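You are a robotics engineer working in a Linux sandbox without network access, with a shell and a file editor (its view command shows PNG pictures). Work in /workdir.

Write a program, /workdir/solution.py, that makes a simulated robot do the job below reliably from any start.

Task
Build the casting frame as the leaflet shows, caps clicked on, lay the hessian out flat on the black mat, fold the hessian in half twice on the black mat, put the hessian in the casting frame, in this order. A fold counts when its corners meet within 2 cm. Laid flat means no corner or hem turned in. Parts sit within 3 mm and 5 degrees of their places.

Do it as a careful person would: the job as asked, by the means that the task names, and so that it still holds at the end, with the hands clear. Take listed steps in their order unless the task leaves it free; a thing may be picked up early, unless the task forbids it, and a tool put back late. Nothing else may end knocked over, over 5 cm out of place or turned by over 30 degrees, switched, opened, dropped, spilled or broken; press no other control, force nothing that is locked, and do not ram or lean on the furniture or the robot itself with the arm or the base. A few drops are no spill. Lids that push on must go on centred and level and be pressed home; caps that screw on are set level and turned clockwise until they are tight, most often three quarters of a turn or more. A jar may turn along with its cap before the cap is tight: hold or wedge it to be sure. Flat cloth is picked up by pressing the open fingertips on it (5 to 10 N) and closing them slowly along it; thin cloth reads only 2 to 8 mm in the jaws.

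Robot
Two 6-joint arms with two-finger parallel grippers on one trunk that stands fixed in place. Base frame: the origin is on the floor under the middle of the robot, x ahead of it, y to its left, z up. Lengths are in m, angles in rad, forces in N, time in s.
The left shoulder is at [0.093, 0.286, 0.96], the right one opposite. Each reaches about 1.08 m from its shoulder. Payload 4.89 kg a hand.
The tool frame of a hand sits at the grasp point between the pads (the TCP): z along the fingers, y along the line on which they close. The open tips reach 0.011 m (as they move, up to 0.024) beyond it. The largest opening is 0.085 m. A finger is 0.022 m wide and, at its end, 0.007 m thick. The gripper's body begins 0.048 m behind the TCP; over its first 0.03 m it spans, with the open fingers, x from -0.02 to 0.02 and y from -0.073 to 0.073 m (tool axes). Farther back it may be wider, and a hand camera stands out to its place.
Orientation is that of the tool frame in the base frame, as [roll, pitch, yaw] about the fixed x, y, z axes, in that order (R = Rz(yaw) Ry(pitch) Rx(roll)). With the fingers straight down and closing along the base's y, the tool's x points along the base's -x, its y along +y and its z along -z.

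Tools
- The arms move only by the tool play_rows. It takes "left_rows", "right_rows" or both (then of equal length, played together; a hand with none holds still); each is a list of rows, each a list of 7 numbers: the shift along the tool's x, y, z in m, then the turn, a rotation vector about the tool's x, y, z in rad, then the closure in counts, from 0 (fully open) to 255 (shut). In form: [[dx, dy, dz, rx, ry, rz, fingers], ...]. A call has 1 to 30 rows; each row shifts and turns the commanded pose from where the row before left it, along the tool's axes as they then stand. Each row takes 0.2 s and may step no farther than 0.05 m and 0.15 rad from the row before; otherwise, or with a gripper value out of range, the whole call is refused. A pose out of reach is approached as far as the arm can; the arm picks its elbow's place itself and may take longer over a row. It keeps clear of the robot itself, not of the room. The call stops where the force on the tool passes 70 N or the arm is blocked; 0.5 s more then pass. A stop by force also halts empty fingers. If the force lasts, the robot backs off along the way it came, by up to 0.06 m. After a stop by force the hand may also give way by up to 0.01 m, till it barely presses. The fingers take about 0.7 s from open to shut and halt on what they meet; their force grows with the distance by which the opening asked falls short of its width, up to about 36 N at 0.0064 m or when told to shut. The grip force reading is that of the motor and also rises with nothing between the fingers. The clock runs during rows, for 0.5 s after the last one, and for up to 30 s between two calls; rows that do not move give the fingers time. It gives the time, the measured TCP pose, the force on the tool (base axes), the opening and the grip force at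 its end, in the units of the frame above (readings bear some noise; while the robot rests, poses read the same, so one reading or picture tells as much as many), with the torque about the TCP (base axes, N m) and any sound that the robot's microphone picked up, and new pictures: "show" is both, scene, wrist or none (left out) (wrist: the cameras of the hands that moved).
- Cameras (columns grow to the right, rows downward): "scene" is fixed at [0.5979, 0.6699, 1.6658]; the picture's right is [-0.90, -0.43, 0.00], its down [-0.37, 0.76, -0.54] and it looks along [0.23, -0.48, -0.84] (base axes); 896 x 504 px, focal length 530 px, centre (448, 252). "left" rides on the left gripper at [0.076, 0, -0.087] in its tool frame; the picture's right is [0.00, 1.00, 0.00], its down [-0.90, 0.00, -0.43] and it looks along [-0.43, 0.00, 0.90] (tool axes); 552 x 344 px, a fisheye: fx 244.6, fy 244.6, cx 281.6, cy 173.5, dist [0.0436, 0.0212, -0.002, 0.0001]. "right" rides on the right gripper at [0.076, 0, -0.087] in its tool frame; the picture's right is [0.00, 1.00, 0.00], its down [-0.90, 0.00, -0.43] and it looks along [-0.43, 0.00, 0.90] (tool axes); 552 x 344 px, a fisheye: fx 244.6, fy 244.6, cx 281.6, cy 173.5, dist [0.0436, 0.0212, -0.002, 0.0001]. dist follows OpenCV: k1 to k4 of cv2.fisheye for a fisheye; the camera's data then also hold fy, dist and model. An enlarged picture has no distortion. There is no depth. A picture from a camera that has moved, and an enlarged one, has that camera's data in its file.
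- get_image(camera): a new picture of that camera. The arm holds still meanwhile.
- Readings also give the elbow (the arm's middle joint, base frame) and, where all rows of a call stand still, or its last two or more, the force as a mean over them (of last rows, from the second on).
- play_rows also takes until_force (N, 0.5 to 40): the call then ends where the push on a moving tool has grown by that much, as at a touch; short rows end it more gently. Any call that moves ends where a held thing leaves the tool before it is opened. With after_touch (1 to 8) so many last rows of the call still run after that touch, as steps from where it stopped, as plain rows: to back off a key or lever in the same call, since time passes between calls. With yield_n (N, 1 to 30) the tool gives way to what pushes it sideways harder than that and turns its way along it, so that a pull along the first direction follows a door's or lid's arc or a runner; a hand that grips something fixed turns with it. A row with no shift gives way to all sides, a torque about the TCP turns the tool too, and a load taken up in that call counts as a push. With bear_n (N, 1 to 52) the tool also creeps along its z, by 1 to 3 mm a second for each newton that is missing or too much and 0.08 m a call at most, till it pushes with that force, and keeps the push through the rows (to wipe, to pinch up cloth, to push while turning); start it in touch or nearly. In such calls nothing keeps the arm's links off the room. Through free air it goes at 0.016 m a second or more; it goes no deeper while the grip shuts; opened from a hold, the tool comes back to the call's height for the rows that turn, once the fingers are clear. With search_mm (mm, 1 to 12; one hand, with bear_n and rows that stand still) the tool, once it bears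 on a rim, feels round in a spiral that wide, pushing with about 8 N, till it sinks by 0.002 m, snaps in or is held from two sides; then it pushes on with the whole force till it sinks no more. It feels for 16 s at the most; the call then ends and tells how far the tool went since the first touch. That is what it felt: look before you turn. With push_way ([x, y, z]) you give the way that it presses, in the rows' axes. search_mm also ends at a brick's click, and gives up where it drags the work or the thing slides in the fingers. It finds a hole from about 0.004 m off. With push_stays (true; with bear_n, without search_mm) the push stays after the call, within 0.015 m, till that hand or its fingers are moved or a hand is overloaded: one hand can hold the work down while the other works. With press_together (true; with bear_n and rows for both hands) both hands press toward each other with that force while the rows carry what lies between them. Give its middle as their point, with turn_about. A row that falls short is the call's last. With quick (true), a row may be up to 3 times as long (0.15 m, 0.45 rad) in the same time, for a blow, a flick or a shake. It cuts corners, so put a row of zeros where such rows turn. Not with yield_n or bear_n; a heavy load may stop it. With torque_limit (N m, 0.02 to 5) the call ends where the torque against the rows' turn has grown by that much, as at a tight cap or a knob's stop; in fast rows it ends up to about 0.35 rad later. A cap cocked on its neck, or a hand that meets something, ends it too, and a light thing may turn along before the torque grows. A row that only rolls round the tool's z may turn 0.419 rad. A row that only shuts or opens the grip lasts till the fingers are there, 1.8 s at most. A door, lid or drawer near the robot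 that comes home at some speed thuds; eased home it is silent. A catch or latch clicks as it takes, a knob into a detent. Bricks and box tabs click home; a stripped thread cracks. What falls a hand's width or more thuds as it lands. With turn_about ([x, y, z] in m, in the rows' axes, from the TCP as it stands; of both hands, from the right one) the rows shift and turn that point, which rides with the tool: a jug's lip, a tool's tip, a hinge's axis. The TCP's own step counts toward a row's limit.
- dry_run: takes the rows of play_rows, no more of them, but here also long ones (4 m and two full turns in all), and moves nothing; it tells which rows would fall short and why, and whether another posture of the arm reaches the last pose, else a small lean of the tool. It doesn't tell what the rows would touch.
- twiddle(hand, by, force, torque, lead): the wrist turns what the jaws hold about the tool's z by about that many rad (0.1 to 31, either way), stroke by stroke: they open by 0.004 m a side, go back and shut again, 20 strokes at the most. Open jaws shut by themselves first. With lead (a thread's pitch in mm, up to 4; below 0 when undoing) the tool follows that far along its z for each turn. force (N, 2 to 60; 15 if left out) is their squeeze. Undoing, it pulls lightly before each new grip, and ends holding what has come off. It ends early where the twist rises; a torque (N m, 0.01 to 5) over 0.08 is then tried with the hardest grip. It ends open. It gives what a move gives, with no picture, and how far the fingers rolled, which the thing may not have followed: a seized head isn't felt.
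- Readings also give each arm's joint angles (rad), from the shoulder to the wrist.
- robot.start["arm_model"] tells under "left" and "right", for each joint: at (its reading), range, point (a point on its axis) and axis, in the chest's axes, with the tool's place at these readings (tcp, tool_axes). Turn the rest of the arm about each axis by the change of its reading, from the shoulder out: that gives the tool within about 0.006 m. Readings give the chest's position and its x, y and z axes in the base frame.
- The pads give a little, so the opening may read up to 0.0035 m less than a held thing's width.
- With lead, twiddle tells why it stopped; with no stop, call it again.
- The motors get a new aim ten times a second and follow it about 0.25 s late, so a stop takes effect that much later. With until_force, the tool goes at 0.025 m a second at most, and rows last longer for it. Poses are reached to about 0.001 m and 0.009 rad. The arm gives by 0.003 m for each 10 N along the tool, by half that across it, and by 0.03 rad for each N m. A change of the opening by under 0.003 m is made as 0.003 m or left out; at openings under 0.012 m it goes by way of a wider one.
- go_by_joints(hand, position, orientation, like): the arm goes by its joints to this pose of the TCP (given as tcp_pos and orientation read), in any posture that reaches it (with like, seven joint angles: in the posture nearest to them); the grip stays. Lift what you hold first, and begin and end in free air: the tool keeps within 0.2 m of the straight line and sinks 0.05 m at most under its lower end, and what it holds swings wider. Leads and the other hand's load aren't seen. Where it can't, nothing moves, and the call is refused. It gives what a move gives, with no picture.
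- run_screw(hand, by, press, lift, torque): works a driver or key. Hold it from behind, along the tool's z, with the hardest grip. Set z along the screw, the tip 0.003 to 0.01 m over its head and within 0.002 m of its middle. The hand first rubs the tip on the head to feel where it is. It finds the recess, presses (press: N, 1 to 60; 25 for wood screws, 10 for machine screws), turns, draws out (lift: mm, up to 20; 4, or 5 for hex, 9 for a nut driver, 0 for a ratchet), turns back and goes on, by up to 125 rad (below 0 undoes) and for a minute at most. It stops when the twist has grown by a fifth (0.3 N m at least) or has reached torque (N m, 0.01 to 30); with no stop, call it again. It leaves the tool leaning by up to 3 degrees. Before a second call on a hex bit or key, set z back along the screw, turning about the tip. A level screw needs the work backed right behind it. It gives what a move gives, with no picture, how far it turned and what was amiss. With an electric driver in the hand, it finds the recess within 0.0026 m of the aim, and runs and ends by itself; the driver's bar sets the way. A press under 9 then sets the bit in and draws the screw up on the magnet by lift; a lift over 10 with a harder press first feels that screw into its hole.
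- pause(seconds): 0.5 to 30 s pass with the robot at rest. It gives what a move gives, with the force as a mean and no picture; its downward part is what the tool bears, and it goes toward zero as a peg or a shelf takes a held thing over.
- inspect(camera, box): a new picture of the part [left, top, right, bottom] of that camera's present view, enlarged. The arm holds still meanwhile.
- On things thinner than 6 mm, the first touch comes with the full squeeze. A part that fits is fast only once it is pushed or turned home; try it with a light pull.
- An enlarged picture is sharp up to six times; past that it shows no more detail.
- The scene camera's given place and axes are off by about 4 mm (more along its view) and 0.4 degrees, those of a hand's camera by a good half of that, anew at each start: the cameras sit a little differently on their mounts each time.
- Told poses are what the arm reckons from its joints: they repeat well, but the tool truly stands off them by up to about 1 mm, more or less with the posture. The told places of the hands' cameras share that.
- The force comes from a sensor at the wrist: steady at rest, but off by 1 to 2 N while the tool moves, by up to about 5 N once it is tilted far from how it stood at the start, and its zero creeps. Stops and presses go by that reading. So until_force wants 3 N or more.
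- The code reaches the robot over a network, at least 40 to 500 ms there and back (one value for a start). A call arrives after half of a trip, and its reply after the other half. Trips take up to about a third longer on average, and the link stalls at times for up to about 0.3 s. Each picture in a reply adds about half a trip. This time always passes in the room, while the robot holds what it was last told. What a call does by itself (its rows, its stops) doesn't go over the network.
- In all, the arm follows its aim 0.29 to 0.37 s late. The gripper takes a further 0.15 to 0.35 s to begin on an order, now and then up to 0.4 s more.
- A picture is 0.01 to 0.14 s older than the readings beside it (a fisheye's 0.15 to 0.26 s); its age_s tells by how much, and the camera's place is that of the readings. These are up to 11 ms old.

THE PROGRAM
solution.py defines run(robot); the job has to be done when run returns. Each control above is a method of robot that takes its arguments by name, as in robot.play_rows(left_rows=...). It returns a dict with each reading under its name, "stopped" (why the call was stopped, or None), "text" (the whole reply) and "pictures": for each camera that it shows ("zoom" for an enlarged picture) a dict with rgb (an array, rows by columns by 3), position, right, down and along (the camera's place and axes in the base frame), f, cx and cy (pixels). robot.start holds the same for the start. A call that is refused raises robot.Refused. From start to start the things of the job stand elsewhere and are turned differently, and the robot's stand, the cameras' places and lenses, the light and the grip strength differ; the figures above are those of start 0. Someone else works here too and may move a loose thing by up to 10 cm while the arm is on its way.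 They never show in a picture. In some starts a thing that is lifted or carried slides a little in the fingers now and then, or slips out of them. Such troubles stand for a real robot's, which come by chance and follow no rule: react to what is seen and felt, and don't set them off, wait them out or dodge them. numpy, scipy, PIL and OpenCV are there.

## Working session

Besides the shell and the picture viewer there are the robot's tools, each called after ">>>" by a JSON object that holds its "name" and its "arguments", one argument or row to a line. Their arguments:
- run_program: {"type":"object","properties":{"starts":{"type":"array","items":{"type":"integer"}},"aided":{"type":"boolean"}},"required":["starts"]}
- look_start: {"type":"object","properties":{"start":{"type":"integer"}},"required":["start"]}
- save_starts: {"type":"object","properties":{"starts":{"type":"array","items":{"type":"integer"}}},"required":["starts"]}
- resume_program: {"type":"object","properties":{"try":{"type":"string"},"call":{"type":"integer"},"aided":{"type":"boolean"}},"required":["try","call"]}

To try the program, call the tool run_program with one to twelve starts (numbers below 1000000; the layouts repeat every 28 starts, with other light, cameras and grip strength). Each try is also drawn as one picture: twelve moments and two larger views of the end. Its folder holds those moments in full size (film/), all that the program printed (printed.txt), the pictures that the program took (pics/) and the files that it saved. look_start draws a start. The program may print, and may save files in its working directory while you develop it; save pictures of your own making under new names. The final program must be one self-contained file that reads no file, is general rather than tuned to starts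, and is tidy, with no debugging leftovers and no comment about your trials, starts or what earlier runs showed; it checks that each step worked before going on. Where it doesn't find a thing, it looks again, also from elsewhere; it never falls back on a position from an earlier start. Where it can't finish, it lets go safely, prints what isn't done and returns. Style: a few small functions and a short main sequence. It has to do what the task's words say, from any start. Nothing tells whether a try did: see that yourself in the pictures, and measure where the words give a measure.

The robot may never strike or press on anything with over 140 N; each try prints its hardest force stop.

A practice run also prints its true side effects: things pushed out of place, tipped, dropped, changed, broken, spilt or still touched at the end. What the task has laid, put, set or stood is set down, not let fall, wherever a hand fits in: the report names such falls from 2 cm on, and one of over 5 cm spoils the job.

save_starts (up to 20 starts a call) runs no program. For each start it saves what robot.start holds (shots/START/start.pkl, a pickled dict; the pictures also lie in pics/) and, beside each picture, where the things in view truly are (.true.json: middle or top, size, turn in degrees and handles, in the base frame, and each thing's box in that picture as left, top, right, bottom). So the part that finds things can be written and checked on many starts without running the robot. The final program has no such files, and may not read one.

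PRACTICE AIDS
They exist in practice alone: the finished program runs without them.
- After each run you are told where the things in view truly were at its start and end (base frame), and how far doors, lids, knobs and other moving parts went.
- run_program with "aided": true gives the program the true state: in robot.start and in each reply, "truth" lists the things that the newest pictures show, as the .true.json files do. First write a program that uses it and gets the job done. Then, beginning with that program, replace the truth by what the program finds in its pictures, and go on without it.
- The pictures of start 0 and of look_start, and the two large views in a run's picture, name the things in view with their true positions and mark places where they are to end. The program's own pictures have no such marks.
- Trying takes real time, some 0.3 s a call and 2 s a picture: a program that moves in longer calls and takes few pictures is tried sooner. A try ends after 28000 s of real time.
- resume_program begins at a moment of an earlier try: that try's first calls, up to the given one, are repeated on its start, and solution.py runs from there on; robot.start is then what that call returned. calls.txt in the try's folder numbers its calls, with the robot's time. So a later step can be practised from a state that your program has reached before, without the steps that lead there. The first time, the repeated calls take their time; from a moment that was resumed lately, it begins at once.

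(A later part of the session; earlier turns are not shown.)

```bash
cd /workdir && wc -l src/*.py dev.py mk.py x.py drv_*.py && cat mk.py && cat src/a_base.py
```

```text
  248 src/a_base.py
  172 src/b_see.py
  403 src/c_frame.py
   85 src/d_see_cloth.py
  317 src/e_cloth.py
   51 dev.py
    2 mk.py
  160 x.py
   14 drv_cloth.py
   10 drv_frame.py
 1462 total
import glob
open('/workdir/core.py','w').write(''.join(open(f).read() for f in sorted(glob.glob('/workdir/src/*.py'))))
"""Builds the casting frame, lays the hessian out, folds it twice and puts it in the frame.

A hand's pose is [x, y, z, yaw, lean_x, lean_y]: the TCP in m, then in degrees the turn about the
vertical and how far the fingertips lean toward +x and +y. The jaws close across the yaw's heading.
"""
import itertools
import re
from collections import namedtuple

import cv2
import numpy as np
from scipy.ndimage import gaussian_filter1d, minimum_filter1d
from scipy.optimize import least_squares
from scipy.spatial.transform import Rotation

OPEN = 0.085                    # widest opening of the jaws
TIP = 0.0235                    # how far the nearly shut fingertips reach beyond the TCP
CAMERA = np.array([0.076, 0, -0.087])
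UP = np.array([0, 0, 1.0])


class Stuck(Exception):
    """A step of the job could not be done."""


class Unseen(Stuck):
    """A thing was not found from any side."""


class Slipped(Exception):
    """A move with the hessian went wrong; it has to be laid out anew."""


# ---------------------------------------------------------------- geometry

def unit(vector):
    return np.asarray(vector, float) / np.linalg.norm(vector)


def heading(degrees):
    return np.array([np.cos(np.radians(degrees)), np.sin(np.radians(degrees))])


def bearing(vector):
    return np.degrees(np.arctan2(vector[1], vector[0]))


def nearest(angle, to, period=180):
    """The angle, give or take whole periods, that lies nearest to another."""
    return to + (angle - to + period / 2) % period - period / 2


def apart(a, b):
    """Level distance between points."""
    return np.linalg.norm(np.asarray(a)[..., :2] - np.asarray(b)[..., :2], axis=-1)


def spin(yaw):
    return Rotation.from_euler('z', yaw, degrees=True).as_matrix()


def pose(xy, z, yaw=0, lean=(0, 0)):
    return np.array([xy[0], xy[1], z, yaw, *lean], float)


def axes(at):
    """The tool's x, y and z at a pose, as columns."""
    lean = Rotation.from_rotvec([at[5], -at[4], 0], degrees=True).as_matrix()
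    return lean @ spin(at[3]) @ np.diag([-1.0, 1, -1])


def pose_with(position, tool, yaw):
    """The pose that has these axes, its yaw nearest to the one given."""
    lean = heading(bearing(tool[:, 2])) * np.degrees(np.arccos(np.clip(-tool[2, 2], -1, 1)))
    return np.array([*position, nearest(-bearing(axes([0, 0, 0, 0, *lean]).T @ tool[:, 0]), yaw, 360), *lean])


def shifted(at, by):
    at = np.array(at, float)
    at[:len(by)] += by
    return at


def backed(at, distance):
    return shifted(at, -distance * axes(at)[:, 2])


# ---------------------------------------------------------------- arms

class Hand:
    def __init__(self, rig, name):
        self.rig, self.name = rig, name
        self.side = 1 if name == 'left' else -1
        self.root = np.array([0.06, 0.42 * self.side, 0.96])
        self.opening = self.width if self.read('gripper_force') < 5 else 0.0
        self.mount_error = np.zeros(6)

    def read(self, name):
        return self.rig.state[f'{self.name}_{name}']

    @property
    def width(self):
        return self.read('grip_width')

    @property
    def load(self):
        return np.r_[self.read('force'), self.read('ft_torque')]

    @property
    def pose(self):
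        tool = Rotation.from_euler('xyz', self.read('orientation')).as_matrix()
        joints = np.degrees(self.read('joint angles'))
        return pose_with(self.read('tcp_pos'), tool, (joints[6] - joints[0]) * self.side)

    def holds(self, width):
        return self.opening < 0.003 and abs(self.width - width) < 0.004

    def slack(self, at):
        """How much farther the arm could stretch at a pose."""
        fingers = axes(at)[:, 2]
        wrist = at[:3] - 0.242 * fingers - self.root
        swing = bearing(wrist) + self.side * np.degrees(np.arcsin(0.134 / np.hypot(*wrist[:2])))
        forearm = wrist - 0.1 * unit(np.cross(fingers, [*heading(swing + 90), 0]))
        return 0.817 - np.hypot(forearm[:2] @ heading(swing), forearm[2])

    def reachable(self, at, margin=0.008):
        """The pose, leaning outward as far as the arm needs."""
        at = np.array(at, float)
        while self.slack(at) < margin and np.hypot(*at[4:]) < 65:
            at[4:] += 0.5 * unit((at[:3] - self.root)[:2])
        return at

    def go(self, *goals, **options):
        return self.rig.move(*[{self: goal} for goal in goals], **options)

    def shift(self, *by, **options):
        return self.go(shifted(self.pose, by), **options)

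    def settle(self, at):
        """Goes to a pose and takes out what is left of the arm's error."""
        for _ in range(4):
            self.go(at, still=1)
            error = np.abs(self.pose - at)
            if error[:3].max() < 0.0003 and error[3:].max() < 0.12:
                break

    def feel(self, to, force=4):
        """Moves gently toward a pose; tells whether something was met on the way."""
        return not self.go(to, step=0.005, until_force=force)

    def grip(self, opening, **options):
        self.go((None, opening), still=2, **options)

    def look(self, half=160, row=160):
        """An undistorted picture from the hand's camera."""
        box = [281 - half, row - half, 281 + half, row + half]
        return remounted(self.rig.robot.inspect(camera=self.name, box=box)['pictures']['zoom'], self.mount_error)


class Rig:
    def __init__(self, robot):
        self.robot, self.state, self.sounds = robot, robot.start, []
        self.left, self.right = Hand(self, 'left'), Hand(self, 'right')

    def move(self, *legs, step=0.04, turn=7.5, jaw=1.0, still=0, **options):
        """Plays legs, each {hand: pose or (pose, opening)}; tells whether they ran to their end."""
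        ways = {hand: [np.r_[hand.pose, hand.opening]] for leg in legs for hand in leg}
        for leg in legs:
            changes = {}
            for hand, way in ways.items():
                at, opening = leg[hand] if isinstance(leg.get(hand), tuple) else (leg.get(hand), None)
                goal = np.r_[way[-1][:6] if at is None else hand.reachable(at),
                             way[-1][6] if opening is None else opening]
                changes[hand] = goal - way[-1]
            count = int(np.ceil(max(max(np.linalg.norm(d[:3]) / step, np.linalg.norm(d[3:6]) / turn,
                                        abs(d[6]) / jaw, 1e-3) for d in changes.values())))
            for hand, way in ways.items():
                between = [way[-1] + changes[hand] * (i + 1) / count for i in range(count)]
                way += [np.r_[hand.reachable(at[:6], 0.004), at[6]] for at in between]
        for way in ways.values():
            way += [way[-1]] * still
        for first in range(0, len(way) - 1, 30):
            parts = {hand: way[first:first + 31] for hand, way in ways.items()}
            self.state = self.robot.play_rows(**{f'{h.name}_rows': rows(part) for h, part in parts.items()}, **options)
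            self.sounds += re.findall(r'\w+', str(self.state.get('heard')))
            for hand, part in parts.items():
                hand.opening = part[-1][6]
            if self.state['stopped'] or any('out of reach' in key for key in self.state):
                return False
        return True


def rows(way):
    return [[*map(float, axes(a).T @ (b - a)[:3]),
             *map(float, Rotation.from_matrix(axes(a).T @ axes(b)).as_rotvec()),
             int(np.clip(round((0.0853 - b[6]) / 0.000334), 0, 255))] for a, b in zip(way, way[1:])]


# ---------------------------------------------------------------- pictures

def camera_axes(picture):
    return np.array([picture['right'], picture['down'], picture['along']]).T


def remounted(picture, error):
    """The picture with its camera shifted and turned by the error of its mount."""
    frame = camera_axes(picture)
    right, down, along = (frame @ Rotation.from_rotvec(error[3:]).as_matrix()).T
    return {**picture, 'position': picture['position'] + frame @ error[:3], 'right': right, 'down': down, 'along': along}


def project(picture, points):
    local = (np.asarray(points, float) - picture['position']) @ camera_axes(picture)
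    return local[..., :2] / np.maximum(local[..., 2:], 1e-3) * picture['f'] + (picture['cx'], picture['cy'])


def on_plane(picture, pixels, z):
    """Where the pixels' rays meet a level plane."""
    flat = (np.asarray(pixels, float) - (picture['cx'], picture['cy'])) / picture['f']
    rays = np.concatenate([flat, np.ones_like(flat[..., :1])], -1) @ camera_axes(picture).T
    return picture['position'] + rays * (z - picture['position'][2]) / rays[..., 2:]


def shades(picture):
    """Per pixel the logarithms of red over green, of blue over green, and of red."""
    red, green, blue = cv2.split(np.log(cv2.GaussianBlur(picture['rgb'].astype(np.float32), (0, 0), 0.9) + 2))
    return np.dstack([red - green, blue - green, red])


def sample(picture, image, points):
    """The image's values at a two-dimensional array of points; NaN outside the picture."""
    pixels = project(picture, points).astype(np.float32)
    return cv2.remap(image, pixels, None, cv2.INTER_LINEAR, borderValue=(np.nan,) * 4)


def plane_grid(centre, half, z, cell):
    steps = np.arange(-half, half + cell / 2, cell)
    return np.dstack([*np.meshgrid(centre[0] + steps, centre[1] + steps, indexing='ij'), np.full((len(steps),) * 2, z)])


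def disc(diameter):
    return cv2.getStructuringElement(cv2.MORPH_ELLIPSE, (diameter, diameter))


def blobs(mask, least=30):
    """The outlines of a mask's patches, largest first."""
    outlines = cv2.findContours(np.uint8(mask), cv2.RETR_EXTERNAL, cv2.CHAIN_APPROX_NONE)[0]
    return [o[:, 0] for o in sorted(outlines, key=cv2.contourArea, reverse=True) if cv2.contourArea(o) > least]
```

```bash
cd /workdir && cat src/c_frame.py
```

```text
# ---------------------------------------------------------------- building the frame

LOOKOUTS = [pose((0.84, 0.22), 1.12, 0, (8, 0)), pose((0.70, 0.38), 1.10), pose((0.74, 0.0), 1.10),
            pose((0.78, 0.50), 1.08, -90), pose((0.80, 0.15), 1.05, -130)]
TRAVEL = 0.13           # height of the TCP over the table on the way
REACH = 1.12            # from an arm's root to the farthest thing that it takes
TRIES = 5
GIVE = np.array([0.00012, 0.00012, 0, 0, 0, 1.2])       # how far a hand yields for each N and N m


def rise(hand, z):
    if hand.pose[2] < z:
        hand.shift(0, 0, z - hand.pose[2])


def park(hand):
    """Takes a hand up and out to its own side."""
    aside = pose((0.6, 0.36 * hand.side), 1.0, -30 * hand.side)
    if apart(hand.pose, aside) > 0.01:
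        rise(hand, 0.88)
        hand.go(pose((hand.pose[0] * 0.8 + 0.12, 0.27 * hand.side), max(hand.pose[2], 0.95), hand.pose[3]), (aside, OPEN))


def search(hand, see, what, lookouts=LOOKOUTS):
    """Looks from one place after another till see(picture) gives something."""
    for lookout in lookouts:
        hand.go((lookout, OPEN), still=1)
        found = see(hand.look(172, 172))
        if len(found):
            return found
    raise Unseen(f'no {what} is to be seen')


def camera_over(point, z, yaw, tilt=0):
    """The pose from which the upper middle of the hand's picture falls on a point."""
    at = pose(point, z, yaw, -tilt * heading(yaw))
    camera, gaze = at[:3] + axes(at) @ CAMERA, axes(at) @ (-0.26, 0, 0.97)
    return shifted(at, (point[:3] - camera - gaze * (point[2] - camera[2]) / gaze[2])[:2])


def find_frame(hand, z=0.76):
    """Measures the base from several sides; the same pictures tell how the camera sits on the hand."""
    def see(picture):
        outline = inlay_outline(picture, z)
        return [] if outline is None else inlay_guess(picture, outline, z)
    for _ in range(TRIES):
        guess, views = search(hand, see, 'base', LOOKOUTS[1:]), []
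        for yaw, height, tilt in ((60, 0.19, 12), (0, 0.17, 0), (-40, 0.24, -10), (-90, 0.19, 8), (-150, 0.17, 0)):
            hand.go(camera_over(guess, z + height, yaw, tilt), still=2)
            picture = hand.look(130, 130)
            views += [(picture, outline) for outline in [inlay_outline(picture, z)] if outline is not None]
        if len(views) >= 4:
            inlay, error, misfit = fit_inlay(views, guess)
            note('frame', inlay, error * 1000, misfit)
            if misfit < 0.0012:
                hand.mount_error += error
                return Frame(inlay[:2], inlay[3], inlay[2] - INLAY_TOP, rim_shades([picture for picture, _ in views], inlay))
    raise Stuck('the base could not be measured')


def on_frame(frame, x, y, height):
    return np.r_[frame.centre, frame.table] + spin(frame.yaw) @ (x, y, height)


def loose(things, hand, frame):
    """Those of the things that are off the base and within the hand's reach, the nearest first."""
    def off_base(point):
        return np.any(np.abs((point[:2] - frame.centre) @ spin(frame.yaw)[:2, :2]) > INLAY + 0.03)
    return sorted((thing for thing in things if off_base(thing) and apart(thing, hand.root) < REACH), key=lambda thing: thing[0])


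def close_in(hand, see, thing, lookout):
    """Looks at a thing from nearby till it is seen where it was expected; gives it, or None."""
    for _ in range(TRIES):
        hand.go(*lookout(thing), still=2)
        seen = see(hand.look())
        if not seen:
            return None
        before, thing = thing, min(seen, key=lambda other: apart(other, thing))
        note('closer', thing)
        if apart(thing, before) < 0.008:
            return thing
    return None


def grasp(hand, at, opening, width):
    """Goes along the fingers to a pose and shuts them on a part; tells whether it is in the jaws."""
    hand.go((backed(at, 0.06), opening))
    hand.settle(backed(at, 0.032))
    if not hand.feel(at, 6):
        hand.grip(0, jaw=0.004)
        note('gripped', hand)
        if hand.holds(width):
            return True
        hand.grip(opening, jaw=0.004)
    hand.go(backed(at, 0.075))
    return False


def set_down(hand, at, table):
    """Lowers the held part onto the table and lets go."""
    rise(hand, table + TRAVEL)
    hand.go(shifted(at, (0, 0, hand.pose[2] - at[2])), shifted(at, (0, 0, 0.05)), step=0.03)
    hand.feel(shifted(at, (0, 0, -0.015)), 8)
    note('set down', hand)
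    hand.grip(hand.width + 0.02, jaw=0.004)
    rise(hand, table + TRAVEL)


def staging(frame, offset, height):
    """The pose for standing a fence beyond the base, where an upright hand reaches it."""
    across = nearest(frame.yaw + 90, -60)
    return pose(on_frame(frame, 0.172, 0, 0)[:2] - offset * heading(across), frame.table + height, across)


def lift_clear(hand, stray, frame):
    """Takes a fence however it lies and lays it down in the open; tells whether the jaws got it."""
    at = pose(stray, frame.table + TIP, nearest(stray[2], -60))
    hand.go((shifted(at, (0, 0, 0.14)), 0.052), shifted(at, (0, 0, 0.09)), still=1)
    hand.feel(at)
    hand.shift(0, 0, 0.003)
    hand.grip(0, jaw=0.004)
    note('lift clear', hand)
    held = hand.width > THICK / 2
    if not held:
        hand.grip(0.052)
    hand.shift(0, 0, 0.1, step=0.015)
    if held:
        set_down(hand, staging(frame, 0, TIP), frame.table)
    return held


def drag_clear(hand, stray, frame):
    """Presses the open fingertips on a fence and draws it into the open."""
    def pressing(middle, yaw):
        at = hand.reachable(pose(middle[:2] + 0.012 * unit(middle[:2] - hand.root[:2]), frame.table + THICK + 0.02, yaw), 0.01)
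        return backed(pose(middle, frame.table + THICK, yaw, at[4:]), 0.016)
    start, goal = pressing(stray, nearest(stray[2] - 90, 0)), pressing(staging(frame, 0, 0), frame.yaw)
    hand.go((shifted(start, (0, 0, 0.11)), 0.07), shifted(start, (0, 0, 0.05)), still=1)
    hand.feel(shifted(start, (0, 0, -0.015)))
    note('pressing', hand)
    hand.go(shifted(goal, (0, 0, hand.pose[2] - start[2])), step=0.005, turn=2, bear_n=5, still=1)
    note('dragged', hand)
    rise(hand, frame.table + TRAVEL)


def hand_over(rig, frame):
    """Passes a fence that the left hand holds on its side to the right hand, which stands it beside the base."""
    left, right = rig.left, rig.right
    spot = on_frame(frame, -0.01, -0.168, TALL)
    middle = spot + (0, 0, 0.075)
    giving = backed(pose(middle[:2] + (0.04, 0), middle[2], 0, (0, -45)), 0.014)
    taking = backed(pose(middle[:2] - (0.03, 0), middle[2], 0, (0, 45)), 0.018)
    rise(left, frame.table + TRAVEL)
    left.go(shifted(giving, (0, 0, 0.03)), giving, step=0.03, still=1)
    right.go((backed(taking, 0.2), 0.05))
    taken = left.holds(TALL) and grasp(right, taking, 0.05, THICK)
    G(rig, 'handover'); note('handover', left, right)
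    if taken:
        left.grip(0.06, jaw=0.006)
        left.go(backed(giving, 0.08), shifted(backed(giving, 0.08), (0, 0.12, 0.06)))
        if right.holds(THICK):
            set_down(right, pose(spot[:2] - (0.03, 0), spot[2], 0), frame.table)
    park(right)
    if left.holds(TALL):
        set_down(left, pose(spot[:2] + (0.04, 0), frame.table + TIP, 0), frame.table)


def stand_up(rig, kind, frame, fitted):
    """Does the next thing toward standing up a fence that has fallen; fitted: (place, yaw) of those on their pins."""
    def see(picture):
        def is_fitted(stray, place, yaw):
            ends = stray[:2] + np.outer((-0.08, 0.08), heading(stray[2]))
            seen_at = on_plane(picture, project(picture, place), frame.table + TALL)
            return np.abs((ends - seen_at[:2]) @ heading(yaw + 90)).max() < 0.016
        return [stray for stray in see_strays(picture, kind, frame)
                if apart(stray, hand.root) < REACH and not any(is_fitted(stray, *seat) for seat in fitted)]
    hand = rig.left
    stray = search(hand, see, kind.name)[0]
    hand.go(camera_over(np.r_[stray[:2], frame.table], frame.table + 0.2, nearest(stray[2], -10)), still=2)
    picture = hand.look()
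    stray = next((other for other in see(picture) if apart(other, stray) < 0.03), stray)
    lying = on_its_side(picture, kind, stray, frame.table)
    note('stray', stray, lying, [(t['centre'], t['yaw'], t['tilt']) for t in truth(kind.name)])
    if lying is not None:
        stray, at = lying, pose(lying[:2] + 0.04 * heading(lying[2]), frame.table + TIP, nearest(lying[2], 0, 360))
        if hand.slack(at) > 0.008 and abs(at[3]) < 135:
            hand.go(shifted(at, (0, 0, 0.12)))
            if grasp(hand, at, TALL + 0.014, TALL):
                return hand_over(rig, frame)
    if hand.slack(pose(stray, frame.table + TIP)) < 0.008 or not lift_clear(hand, stray, frame):
        drag_clear(hand, stray, frame)


def fence_grip(hand, fence, kind, table):
    """How far from its middle a fence is taken, and the pose and opening, tipped over it as far as the reach needs."""
    for offset, most in ((kind.hole - CAMERA[0], 30), (0.06, 60)):
        top = fence[:2] - offset * heading(fence[2])
        outward = heading(fence[2] + 90) * np.sign(heading(fence[2] + 90) @ (top - hand.root[:2]))
        for tilt in range(most):
            cos, sin = heading(tilt)
            depth = 0.022 * cos ** 2
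            excess = (depth + THICK / 2 * sin) * sin / cos
            at = pose(top, table + TALL, fence[2], tilt * outward)
            at = backed(shifted(at, -excess / 2 * np.r_[cos * outward, sin]), TIP - depth)
            if hand.slack(at) > 0.009:
                return offset, at, THICK * cos + excess + 0.008
    raise Stuck(f'a {kind.name} is out of reach')


def take_fence(hand, kind, frame):
    """Takes the nearest standing fence of a kind; gives how far from its middle, or None if that failed."""
    def see(picture):
        return loose(see_fences(picture, kind, frame), hand, frame)
    def over(fence):
        hover = backed(fence_grip(hand, fence, kind, frame.table)[1], 0.075)
        return shifted(hover, (0, 0, max(0, frame.table + TRAVEL - hover[2]))), hover
    fence = close_in(hand, see, search(hand, see, kind.name)[0], over)
    if fence is None:
        return None
    offset, at, opening = fence_grip(hand, fence, kind, frame.table)
    return offset if grasp(hand, at, opening, THICK) else None


def fence_in_hand(hand, kind, offset):
    """How far the held fence's middle lies from the TCP along the fence; None if it is not seen there."""
    at, turn = hand.pose, axes(hand.pose) @ np.diag([-1.0, 1, -1])
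    move, steps = fit_fence(hand.look(100, 100), kind, at[:3] + turn @ (offset, 0, -0.003), turn, (0.02, 0.0015, 0.01, 0, 0, 0))
    _, ends, holes = np.linalg.norm(steps, axis=-1)
    note('in hand', move[:3] * 1000, np.linalg.norm(steps, axis=-1).ravel(), hand.width, [(t['centre'], t['tilt']) for t in truth(kind.name)])
    return offset + move[0] if hand.holds(THICK) and ends.max() > 0.45 and holes.max() > 0.2 else None


def jiggle(hand, radius, **options):
    """Spirals out round the hand's place and comes back."""
    at = hand.pose
    hand.go(*[shifted(at, min(1, angle / 450) * radius * heading(angle)) for angle in range(90, 811, 45)], at, still=2, **options)


def thread(hand, entry, floor, outward):
    """Lowers the held fence over its pins step by step, yielding sideways.

    An end that catches on a pin's top is jiggled onto it; one that catches lower down is drawn off the other fence.
    """
    hand.go(None, still=3)
    free, jiggles, shifts = hand.load, 0, 0
    for _ in range(100):
        load, at = hand.load - free, hand.pose
        pitching = load[3:5] @ heading(at[3] + 90)
        note('thread', hand)
        if at[2] < floor or not hand.holds(THICK) or max(jiggles, shifts) > 8:
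            break
        if np.hypot(*load[:2]) > 3 or abs(load[5]) > 0.2:
            hand.shift(*(load * GIVE)[[0, 1, 2, 5]], still=2)
        elif load[2] < 2.5 and abs(pitching) < 0.16:
            hand.shift(0, 0, -0.0018, still=2)
        elif at[2] > entry - 0.006:
            jiggle(hand, 0.0018 + 0.0003 * jiggles)
            jiggles += 1
            note('caught')
        else:
            aside = 0.0012 * np.sign(pitching) * heading(at[3]) + 0.0006 * outward
            hand.go(shifted(at, (0, 0, 0.002)), shifted(at, (*aside, 0.002)), still=2)
            shifts += 1
            note('caught low')


def lower_on_pin(hand, home, force):
    """Presses down toward a pose, jiggling where that is not reached; tells whether it was."""
    for radius in (0.002, 0.002, 0.003, 0.004, None):
        hand.feel(shifted(home, (0, 0, -0.012)), force)
        note('down', hand, home[:4])
        if hand.pose[2] < home[2] + 0.003:
            return True
        if radius:
            jiggle(hand, radius, bear_n=6)
            note('jiggled', hand)
    return False


def press_home(hand, kind, place, yaw):
    """Presses both ends of a fence down with the shut fingertips; tells whether they lie at their height."""
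    heights = []
    for end in (1, -1):
        at = pose(place[:2] + end * (kind.hole - 0.03) * heading(yaw), place[2] + TIP, yaw)
        hand.go((shifted(at, (0, 0, 0.035)), 0), shifted(at, (0, 0, 0.02)))
        lower_on_pin(hand, at, 15)
        heights.append(hand.pose[2] - at[2])
        rise(hand, at[2] + 0.035)
    note('pressed home', np.array(heights) * 1000, [(t['centre'], t['tilt']) for t in truth(kind.name)])
    return np.abs(heights).max() < 0.004


def seat_fence(hand, kind, offset, place, yaw, frame):
    """Lowers the held fence onto its two pins, its top's middle to a place; tells whether it is on them."""
    hand.go(pose(place[:2] - offset * heading(yaw), frame.table + TRAVEL, yaw), still=2, step=0.03)
    offset = fence_in_hand(hand, kind, offset)
    if offset is None:
        return False
    home = pose(place[:2] - offset * heading(yaw), place[2] + 0.002, yaw)
    entry, outward = home[2] + PIN_TOP - BASE_TOP - TALL / 2 + kind.tongue, unit(place[:2] - frame.centre)
    hand.settle(shifted(home, (0, 0, entry + 0.008 - home[2])))
    thread(hand, entry, home[2] + 0.005, outward)
    if hand.pose[2] > entry - 0.006 or not hand.holds(THICK):
        return False
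    hand.feel(shifted(hand.pose, (0, 0, -0.012)), 6)
    hand.shift(*0.0022 * outward, still=1)
    note('home', hand, home[:4])
    hand.grip(0.032, jaw=0.005)
    rise(hand, place[2] + 0.07)
    if not any(press_home(hand, kind, place, yaw) for _ in range(3)):
        raise Stuck(f'a {kind.name} is jammed on its pins')
    rise(hand, frame.table + TRAVEL)
    return True


def fit_a_fence(rig, kind, place, yaw, frame, fitted):
    """Brings a fence onto its pins; one that can only be taken with a leaning hand is first stood nearer."""
    hand = rig.left
    for _ in range(3 * TRIES):
        try:
            offset = take_fence(hand, kind, frame)
        except Unseen:
            stand_up(rig, kind, frame, fitted)
            continue
        if offset is None:
            continue
        spot, lean = hand.pose, np.hypot(*hand.pose[4:])
        rise(hand, frame.table + TRAVEL)
        if lean < 28 and hand.holds(THICK) and seat_fence(hand, kind, offset, place, yaw, frame):
            return
        if hand.holds(THICK):
            set_down(hand, spot if lean < 28 else staging(frame, offset, TALL), frame.table)
        else:
            note('LOST', truth(kind.name))
    raise Stuck(f'a {kind.name} would not go on its pins')


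def pins(frame):
    """Where the middles of the four caps belong."""
    return [on_frame(frame, x * LONG.hole, y * SHORT.hole, BASE_TOP + TALL + CAP / 2) for x in (1, -1) for y in (-1, 1)]


def cap_yaw(cap, caps, frame):
    """The yaw at which the fingers, coming down beside a cap, stay clearest of the other caps and the base."""
    def room(yaw):
        fingers = [cap[:2] + side * out * heading(yaw + 90) + along * heading(yaw)
                   for side in (-1, 1) for out in (0.016, 0.028) for along in (-0.011, 0, 0.011)]
        to_base = (np.abs((fingers - frame.centre) @ spin(frame.yaw)[:2, :2]) - INLAY - 0.033).max(1).min()
        return min([0.012, to_base] + [apart(fingers, other).min() - CAP / 2 for other in caps if apart(other, cap) > 0.012])
    return max(range(-135, 45, 15), key=lambda yaw: room(yaw) - 1e-5 * abs(yaw + 90))


def take_cap(hand, frame, edge):
    """Takes a loose cap; tells whether it is in the jaws."""
    def see(picture):
        fitted = on_plane(picture, project(picture, pins(frame)), frame.table + CAP / 2)
        caps[:] = [cap for cap in loose(see_caps(picture, frame.table + CAP / 2), hand, frame)
                   if apart(cap, fitted).min() > 0.012 and cap[0] > edge]
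        return caps
    def over(cap):
        yaw = cap_yaw(cap, caps, frame)
        return [pose(cap[:2] + 0.05 * heading(yaw), frame.table + 0.11, yaw)]
    caps = []
    cap = close_in(hand, see, search(hand, see, 'loose cap', LOOKOUTS[1:] + LOOKOUTS[:1])[0], over)
    return cap is not None and grasp(hand, pose(cap, frame.table + 0.004 + TIP, hand.pose[3]), CAP + 0.012, CAP)


def fit_a_cap(hand, pin, frame, edge):
    for _ in range(2 * TRIES):
        if not take_cap(hand, frame, edge):
            continue
        spot = hand.pose
        rise(hand, frame.table + 0.11)
        home = pose(pin, pin[2] - CAP / 2 + 0.004 + TIP, spot[3])
        hand.go(shifted(home, (0, 0, 0.03)), step=0.03)
        hand.settle(shifted(home, (0, 0, 0.018)))
        hand.look(70, 190)
        note('cap above', hand, [(t['centre'], t['tilt']) for t in truth('pin cap')])
        hand.rig.sounds.clear()
        if hand.holds(CAP) and lower_on_pin(hand, home, 18) and 'snap' in hand.rig.sounds:
            hand.grip(0.03, jaw=0.005)
            rise(hand, frame.table + 0.11)
            return
        note('CAP FAILED', hand, hand.rig.sounds)
        if hand.holds(CAP):
            set_down(hand, spot, frame.table)
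    raise Stuck('a cap would not click on')


def build_frame(rig, frame, edge):
    hand = rig.left
    for kind, x, y, yaw in ((LONG, 0, SHORT.hole, frame.yaw), (SHORT, LONG.hole, 0, nearest(frame.yaw + 90, -60))):
        seats = [(on_frame(frame, side * x, side * y, BASE_TOP + TALL), yaw) for side in (-1, 1)]
        for done, seat in enumerate(seats):
            fit_a_fence(rig, kind, *seat, frame, seats[:done])
    for pin in pins(frame):
        fit_a_cap(hand, pin, frame, edge)
    hand.go((camera_over(on_frame(frame, 0, 0, TALL), frame.table + 0.24, 0), OPEN), still=2)
    caps = see_caps(hand.look(140, 140), pin[2])
    note('caps', [min(apart(cap, pin) for cap in caps) for pin in pins(frame)], [(t['centre'], t['tilt']) for t in truth('pin cap')])
```

```bash
cd /workdir && cat src/b_see.py src/d_see_cloth.py
```

```text
# ---------------------------------------------------------------- finding the frame's parts

# hole: from the middle; tongue: below the top; redness and darkest: against the base's wood; contrast: against the table
Fence = namedtuple('Fence', 'name length hole tongue redness darkest contrast')
LONG = Fence('long fence', 0.248, 0.108, 0.018, (0.13, 0.55), -3, 0.2)
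SHORT = Fence('short fence', 0.218, 0.093, 0.0, (-0.36, -0.07), -0.75, 0.4)
THICK, TALL, TONGUE = 0.018, 0.036, 0.026           # a fence's section, and the length of a tongue
CAP = 0.018                                         # a cap's width and height
INLAY = np.array([0.097, 0.082])                    # half the size of the blue inlay
INLAY_TOP, BASE_TOP, PIN_TOP = 0.019, 0.018, 0.066  # above the table
Frame = namedtuple('Frame', 'centre yaw table wood')    # wood: the shades of the base's rim


def inlay_outline(picture, z):
    """The outline of the blue patch that has the inlay's size, or None."""
    rgb = cv2.GaussianBlur(picture['rgb'].astype(np.float32), (0, 0), 0.9)
    for outline in blobs(rgb[..., 2] > rgb[..., 0], 3000) + blobs(shades(picture)[..., 1] > 0.12, 3000):
        size = sorted(cv2.minAreaRect(np.float32(on_plane(picture, outline, z)[:, :2]))[1], reverse=True)
        if np.abs(size / (2 * INLAY) - 1).max() < 0.2:
            return outline[::max(1, len(outline) // 200)]
    return None


def inlay_guess(picture, outline, z):
    centre, size, yaw = cv2.minAreaRect(np.float32(on_plane(picture, outline, z)[:, :2]))
    return np.array([*centre, z, nearest(yaw + 90 * (size[1] > size[0]), 0)])


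def fit_inlay(views, guess):
    """From (picture, outline) pairs: the inlay's x, y, z and yaw, the error of the camera's mount, the misfit."""
    def misfit(p):
        local = [(on_plane(remounted(picture, p[4:]), outline, p[2]) - p[:3]) @ spin(p[3]) for picture, outline in views]
        return 1000 * np.r_[(np.abs(np.vstack(local)[:, :2]) - INLAY).max(1), p[4:7], 0.6 * p[7:]]
    best = least_squares(misfit, np.r_[guess, np.zeros(6)], loss='soft_l1', x_scale=np.r_[[1e-3] * 3, 0.1, [1e-3] * 6])
    return best.x[:4], best.x[4:], np.percentile(np.abs(best.fun), 80) / 1000


def rim_shades(pictures, inlay):
    """The shades of the bare wood round the inlay."""
    rim = [[(side * (INLAY[0] + 0.012), y, 0) for y in np.linspace(-0.06, 0.06, 9)] for side in (1, -1)]
    points = inlay[:3] + np.array(rim) @ spin(inlay[3]).T
    return np.nanmedian([sample(picture, shades(picture), points) for picture in pictures], (0, 1, 2))


def standing_edges(kind, gap):
    """For each edge of a fence's top, points just inside and just outside it; the origin is the top's middle."""
    run, edges = np.linspace(-1, 1, 24), []
    for sign in (1, -1):
        ring = np.array([*heading(172 * run), 0 * run]).T
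        edges += [[np.c_[run * (kind.length / 2 - TONGUE), 0 * run + sign * (THICK / 2 + d), 0 * run] for d in (-gap, gap)],
                  [np.c_[0 * run + sign * (kind.length / 2 + d), run * 0.006, 0 * run - kind.tongue] for d in (-gap, gap)],
                  [ring * (0.0037 - d) + (sign * kind.hole, 0, -kind.tongue) for d in (-gap, gap)]]
    return np.array(edges)


def fallen_edges(kind, gap):
    """The same for a fence on its side, its top toward -y: the sides, the tongues' ends and the shoulders."""
    run, edges = np.linspace(-1, 1, 24), []
    tongues = TALL / 4 if kind.tongue else -TALL / 4
    for sign in (1, -1):
        edges += [[np.c_[run * (kind.length / 2 - TONGUE), 0 * run + sign * (TALL / 2 + d), 0 * run] for d in (-gap, gap)]]
        edges += [[np.c_[0 * run + sign * (end + d), y + run * 0.006, 0 * run] for d in (-gap, gap)]
                  for end, y in ((kind.length / 2, tongues), (kind.length / 2 - TONGUE, -tongues))]
    return np.array(edges)


def edge_steps(picture, image, edges, origins, turns):
    """For fences at several places: the image's mean step from outside to inside across each edge."""
    points = origins[:, None] + edges.reshape(-1, 3) @ turns.swapaxes(1, 2)
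    values = sample(picture, image, points).reshape(len(points), *edges.shape)
    return np.nan_to_num(values[:, :, 0] - values[:, :, 1]).mean(2)


def fit_fence(picture, kind, middle, turn, spread, edges=standing_edges):
    """Lays a fence on the picture's edges, starting from its upper face's middle and its axes.

    Gives the shift (m) and the turn (degrees) in those axes, which spread limits, and the steps in
    colour across the three pairs of edges.
    """
    def steps(moves, gap):
        turns = turn @ Rotation.from_rotvec(moves[:, 3:], degrees=True).as_matrix()
        return edge_steps(picture, image, edges(kind, gap), middle + moves[:, :3] @ turn.T, turns)
    image, random = shades(picture), np.random.default_rng(0)
    pixel = np.linalg.norm(middle - picture['position']) / picture['f']
    trials = random.uniform(-1, 1, (3000, 6)) * spread
    for gap in np.geomspace(0.0025, max(0.0004, 0.8 * pixel), 9):
        elite = trials[np.argsort(-np.sqrt(np.linalg.norm(steps(trials, gap), axis=-1)) @ np.tile([2, 1, 1], 2))[:40]]
        trials = elite[random.integers(20, size=500)] + 0.6 * np.subtract(*elite[random.integers(40, size=(2, 500))])
    best = np.median(elite, 0)
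    return best, steps(best[None], 0.002)[0].reshape(2, 3, 3).swapaxes(0, 1)


def fit_level(picture, kind, middle, yaw, spread, edges):
    """x, y and yaw of a level fence whose upper face's middle is near a point, and the steps across its edges."""
    move, steps = fit_fence(picture, kind, middle, spin(yaw), (*spread[:2], 0, 0, 0, spread[2]), edges)
    return np.array([*(middle + spin(yaw) @ move[:3])[:2], yaw + move[5]]), steps


def strips(mask, grid, length, beyond, beside, least):
    """Middles and yaws of the mask's strips of a length; what goes on beyond or beside one counts against it."""
    def kernel(yaw):
        along, across, _ = np.abs(plane_grid((0, 0), 0.15, 0, grid[1, 0, 0] - grid[0, 0, 0]) @ spin(yaw)).transpose(2, 0, 1)
        parts = ((1, (across < 0.007) & (along < length / 2)),
                 (-beyond, (across < 0.007) & (np.abs(along - length / 2 - 0.016) < 0.009)),
                 (-beside, (np.abs(across - 0.034) < 0.004) & (along < length / 2)))
        return np.float32(sum(weight * part / part.sum() for weight, part in parts))
    yaws = np.arange(-150, 30, 2.0)
    scores = np.array([cv2.filter2D(np.float32(mask), -1, kernel(yaw)) for yaw in yaws])
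    while scores.max() > least:
        turn, row, column = np.unravel_index(scores.argmax(), scores.shape)
        note('strip', scores.max(), grid[row, column], yaws[turn]) if beside else 0
        along, across, _ = np.abs((grid - grid[row, column]) @ spin(yaws[turn])).transpose(2, 0, 1)
        scores[:, (along < 0.15) & (across < 0.017 + beside * 0.02)] = 0
        yield grid[row, column], yaws[turn]


def fence_shades(picture, frame, z):
    """A level grid of points in view, and their redness and light against the base's wood."""
    grid = plane_grid(on_plane(picture, (276, 250), z), 0.42, z, 0.002)
    redness, _, light = cv2.split(np.nan_to_num(sample(picture, shades(picture), grid) - frame.wood, nan=-5))
    return grid, redness, light


def see_fences(picture, kind, frame):
    """x, y and yaw of the fences of a kind that stand on the table."""
    grid, redness, light = fence_shades(picture, frame, frame.table + TALL)
    ridge = cv2.morphologyEx(light, cv2.MORPH_TOPHAT, disc(15)) > kind.contrast
    found = []
    for middle, yaw in strips(ridge & (redness > kind.redness[0]) & (redness < kind.redness[1]), grid, kind.length, 0.25, 0, 0.55):
        fence, steps = fit_level(picture, kind, middle, yaw, (0.022, 0.006, 3), standing_edges)
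        sides, ends, holes = steps[..., 2]
        if min(sides.min(), ends.max(), holes.max()) > 0.22:
            found.append(fence)
    return found


def see_strays(picture, kind, frame):
    """x, y and yaw of what has the colour and the length of a kind of fence, however it lies; the likeliest first."""
    grid, redness, light = fence_shades(picture, frame, frame.table + (THICK + TALL) / 2)
    mask = (redness > kind.redness[0]) * (redness < kind.redness[1]) * np.clip(light - kind.darkest, 0, 1)
    found = []
    for middle, yaw in strips(mask, grid, kind.length - 0.01, 0.6, 0.5, 0.73):
        along, across, _ = np.abs((grid - middle) @ spin(yaw)).transpose(2, 0, 1)
        dx, dy, x, y = cv2.fitLine(np.float32(grid[(mask > 0.7) & (along < 0.085) & (across < 0.028)][:, :2]), cv2.DIST_L2, 0, 0.001, 0.001).ravel()
        found.append(np.array([x, y, nearest(bearing((dx, dy)), yaw)], float))
    return found


def on_its_side(picture, kind, stray, table):
    """x, y and yaw of a stray fence if it lies flat on its side, or None."""
    def plainness(fit):
        sides, ends, shoulders = fit[1][..., 2]
        return min(sides.max(), *ends, *shoulders)
    best = max((fit_level(picture, kind, np.r_[stray[:2], table + THICK], stray[2] + turn, (0.015, 0.015, 5), fallen_edges)
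                for turn in (0, 180)), key=plainness)
    note('on its side', best[0], best[1][..., 2].ravel())
    return best[0] if plainness(best) > 0.25 else None


def see_caps(picture, z):
    """The middles of the red caps, taken to lie at a height."""
    redness = shades(picture)[..., 0]
    found = []
    for outline in blobs(cv2.morphologyEx(np.uint8(redness > 0.72), cv2.MORPH_OPEN, disc(3)), 25):
        pixel, size, _ = cv2.minAreaRect(outline)
        middle = on_plane(picture, pixel, z)
        size = np.array(size) / picture['f'] * ((middle - picture['position']) @ picture['along'])
        if 0.8 * CAP < size.min() and size.max() < 1.9 * CAP and 1 < outline.min() and outline.max() < len(redness) - 2:
            found.append(middle)
    return found


# ---------------------------------------------------------------- finding the mat and the hessian

HESSIAN = np.array([0.276, 0.254])
MAT = np.array([0.32, 0.37, 0.002])
Mat = namedtuple('Mat', 'near y z edge')            # x of its near side, y of its middle, its top, x of the table's edge


def runs_of(flags, along):
    """The stretches of a line over which flags hold, as (from, to)."""
    ends = np.flatnonzero(np.diff(np.r_[0, flags, 0])).reshape(-1, 2)
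    return [(along[a], along[b - 1]) for a, b in ends if b - a > 8]


def see_mat(picture, z):
    """The black mat and the table's edge, told by the green of the table; or None."""
    grid = plane_grid(on_plane(picture, (276, 200), z), 0.26, z, 0.001)
    redness, blueness, _ = cv2.split(sample(picture, shades(picture), grid))
    green = (redness < 0.05) & (redness + blueness < -0.16) & (2 * redness - blueness < 0.2)
    strips = runs_of(green[:, 160:360].mean(1) > 0.5, grid[:, 0, 0])
    if not strips:
        return None
    edge, near = strips[0]
    beside = (grid[:, 0, 0] > near + 0.01) & (grid[:, 0, 0] < near + 0.15)
    for right, left in runs_of(green[beside].mean(0) < 0.5, grid[0, :, 1]):
        if abs(left - right - MAT[1]) < 0.02:
            return Mat(near, (left + right) / 2, z, edge)
    return None


def see_hessian(picture, low, high, z):
    """The hessian's outline within a box, anticlockwise with a point every mm; or None."""
    grid = plane_grid(np.add(low, high) / 2, np.subtract(high, low).max() / 2, z, 0.0007)
    image = np.nan_to_num(sample(picture, shades(picture), grid))
    redness, blueness, light = cv2.split(image)
    inside = np.all((grid[..., :2] > low) & (grid[..., :2] < high), -1)
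    cloth = blobs(cv2.erode(np.uint8(inside & (blueness < -0.33) & (redness > 0.05)), disc(9)), 5000)
    if not cloth:
        return None
    seeds = np.int32(cv2.erode(np.uint8((blueness > -0.2) | (redness < -0.05)), disc(5)) | ~inside)
    cv2.fillPoly(seeds, cloth[:1], 2)
    regions = cv2.watershed(np.uint8(np.clip(np.dstack([light * 45, 128 + 120 * image[..., :2]]), 0, 255)), seeds)
    pixels = blobs(cv2.morphologyEx(np.uint8(regions != 1), cv2.MORPH_OPEN, disc(3)))[0]
    outline = gaussian_filter1d(grid[pixels[:, 1], pixels[:, 0], :2], 1.5, axis=0, mode='wrap')
    way = np.r_[0, np.cumsum(apart(outline[1:], outline[:-1]))]
    return np.array([np.interp(np.arange(0, way[-1], 0.001), way, part) for part in outline.T]).T


def sharp_corners(outline):
    """The outline's right-angled corners, as (index, bearing into the cloth)."""
    def arms(reach):
        ahead, behind = (np.roll(outline, k, 0) - outline for k in (-reach, reach))
        return bearing(ahead.T), (bearing(behind.T) - bearing(ahead.T)) % 360
    (_, close), (ahead, wide) = arms(10), arms(25)
    tips = (close == minimum_filter1d(close, 41, mode='wrap')) & (close < 130) & (np.abs(wide - 88) < 28)
    return [(i, ahead[i] + wide[i] / 2) for i in np.flatnonzero(tips)]


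def quadrangle(outline):
    """Where the four sides' lines meet: near left, near right, far right, far left."""
    centre, _, turn = cv2.minAreaRect(np.float32(outline))
    lines = []
    for facing in nearest(turn, 0, 90) + np.array([90, 180, 270, 0]):
        out, along = (outline - centre) @ heading(facing), (outline - centre) @ heading(facing + 90)
        side = outline[(out > 0) & (np.abs(along) < 0.75 * along.max())]
        dx, dy, x, y = cv2.fitLine(np.float32(side * 1000), cv2.DIST_L1, 0, 0.01, 0.01).ravel()
        lines.append(np.cross((x / 1000, y / 1000, 1), (dx, dy, 0)))
    meets = np.cross(lines, np.roll(lines, -1, 0))
    return meets[:, :2] / meets[:, 2:]


def extent(corners):
    """A quadrangle's length away from the robot and its width."""
    return apart(corners, np.roll(corners, 1, 0)).reshape(2, 2).mean(0)


def is_oblong(outline, size, slack, rounding):
    """Whether an outline fills an oblong of a size, right into its corners."""
    corners = quadrangle(outline)
    filled = cv2.contourArea(np.float32(outline)) / cv2.contourArea(np.float32(corners))
    blunt = apart(outline[:, None], corners).min(0).max()
    misfit = np.abs(np.sort(extent(corners)) - np.sort(size)).max()
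    note('oblong', corners, extent(corners), filled, blunt, misfit)
    return misfit < slack and blunt < rounding and abs(filled - 1) < 0.04
```

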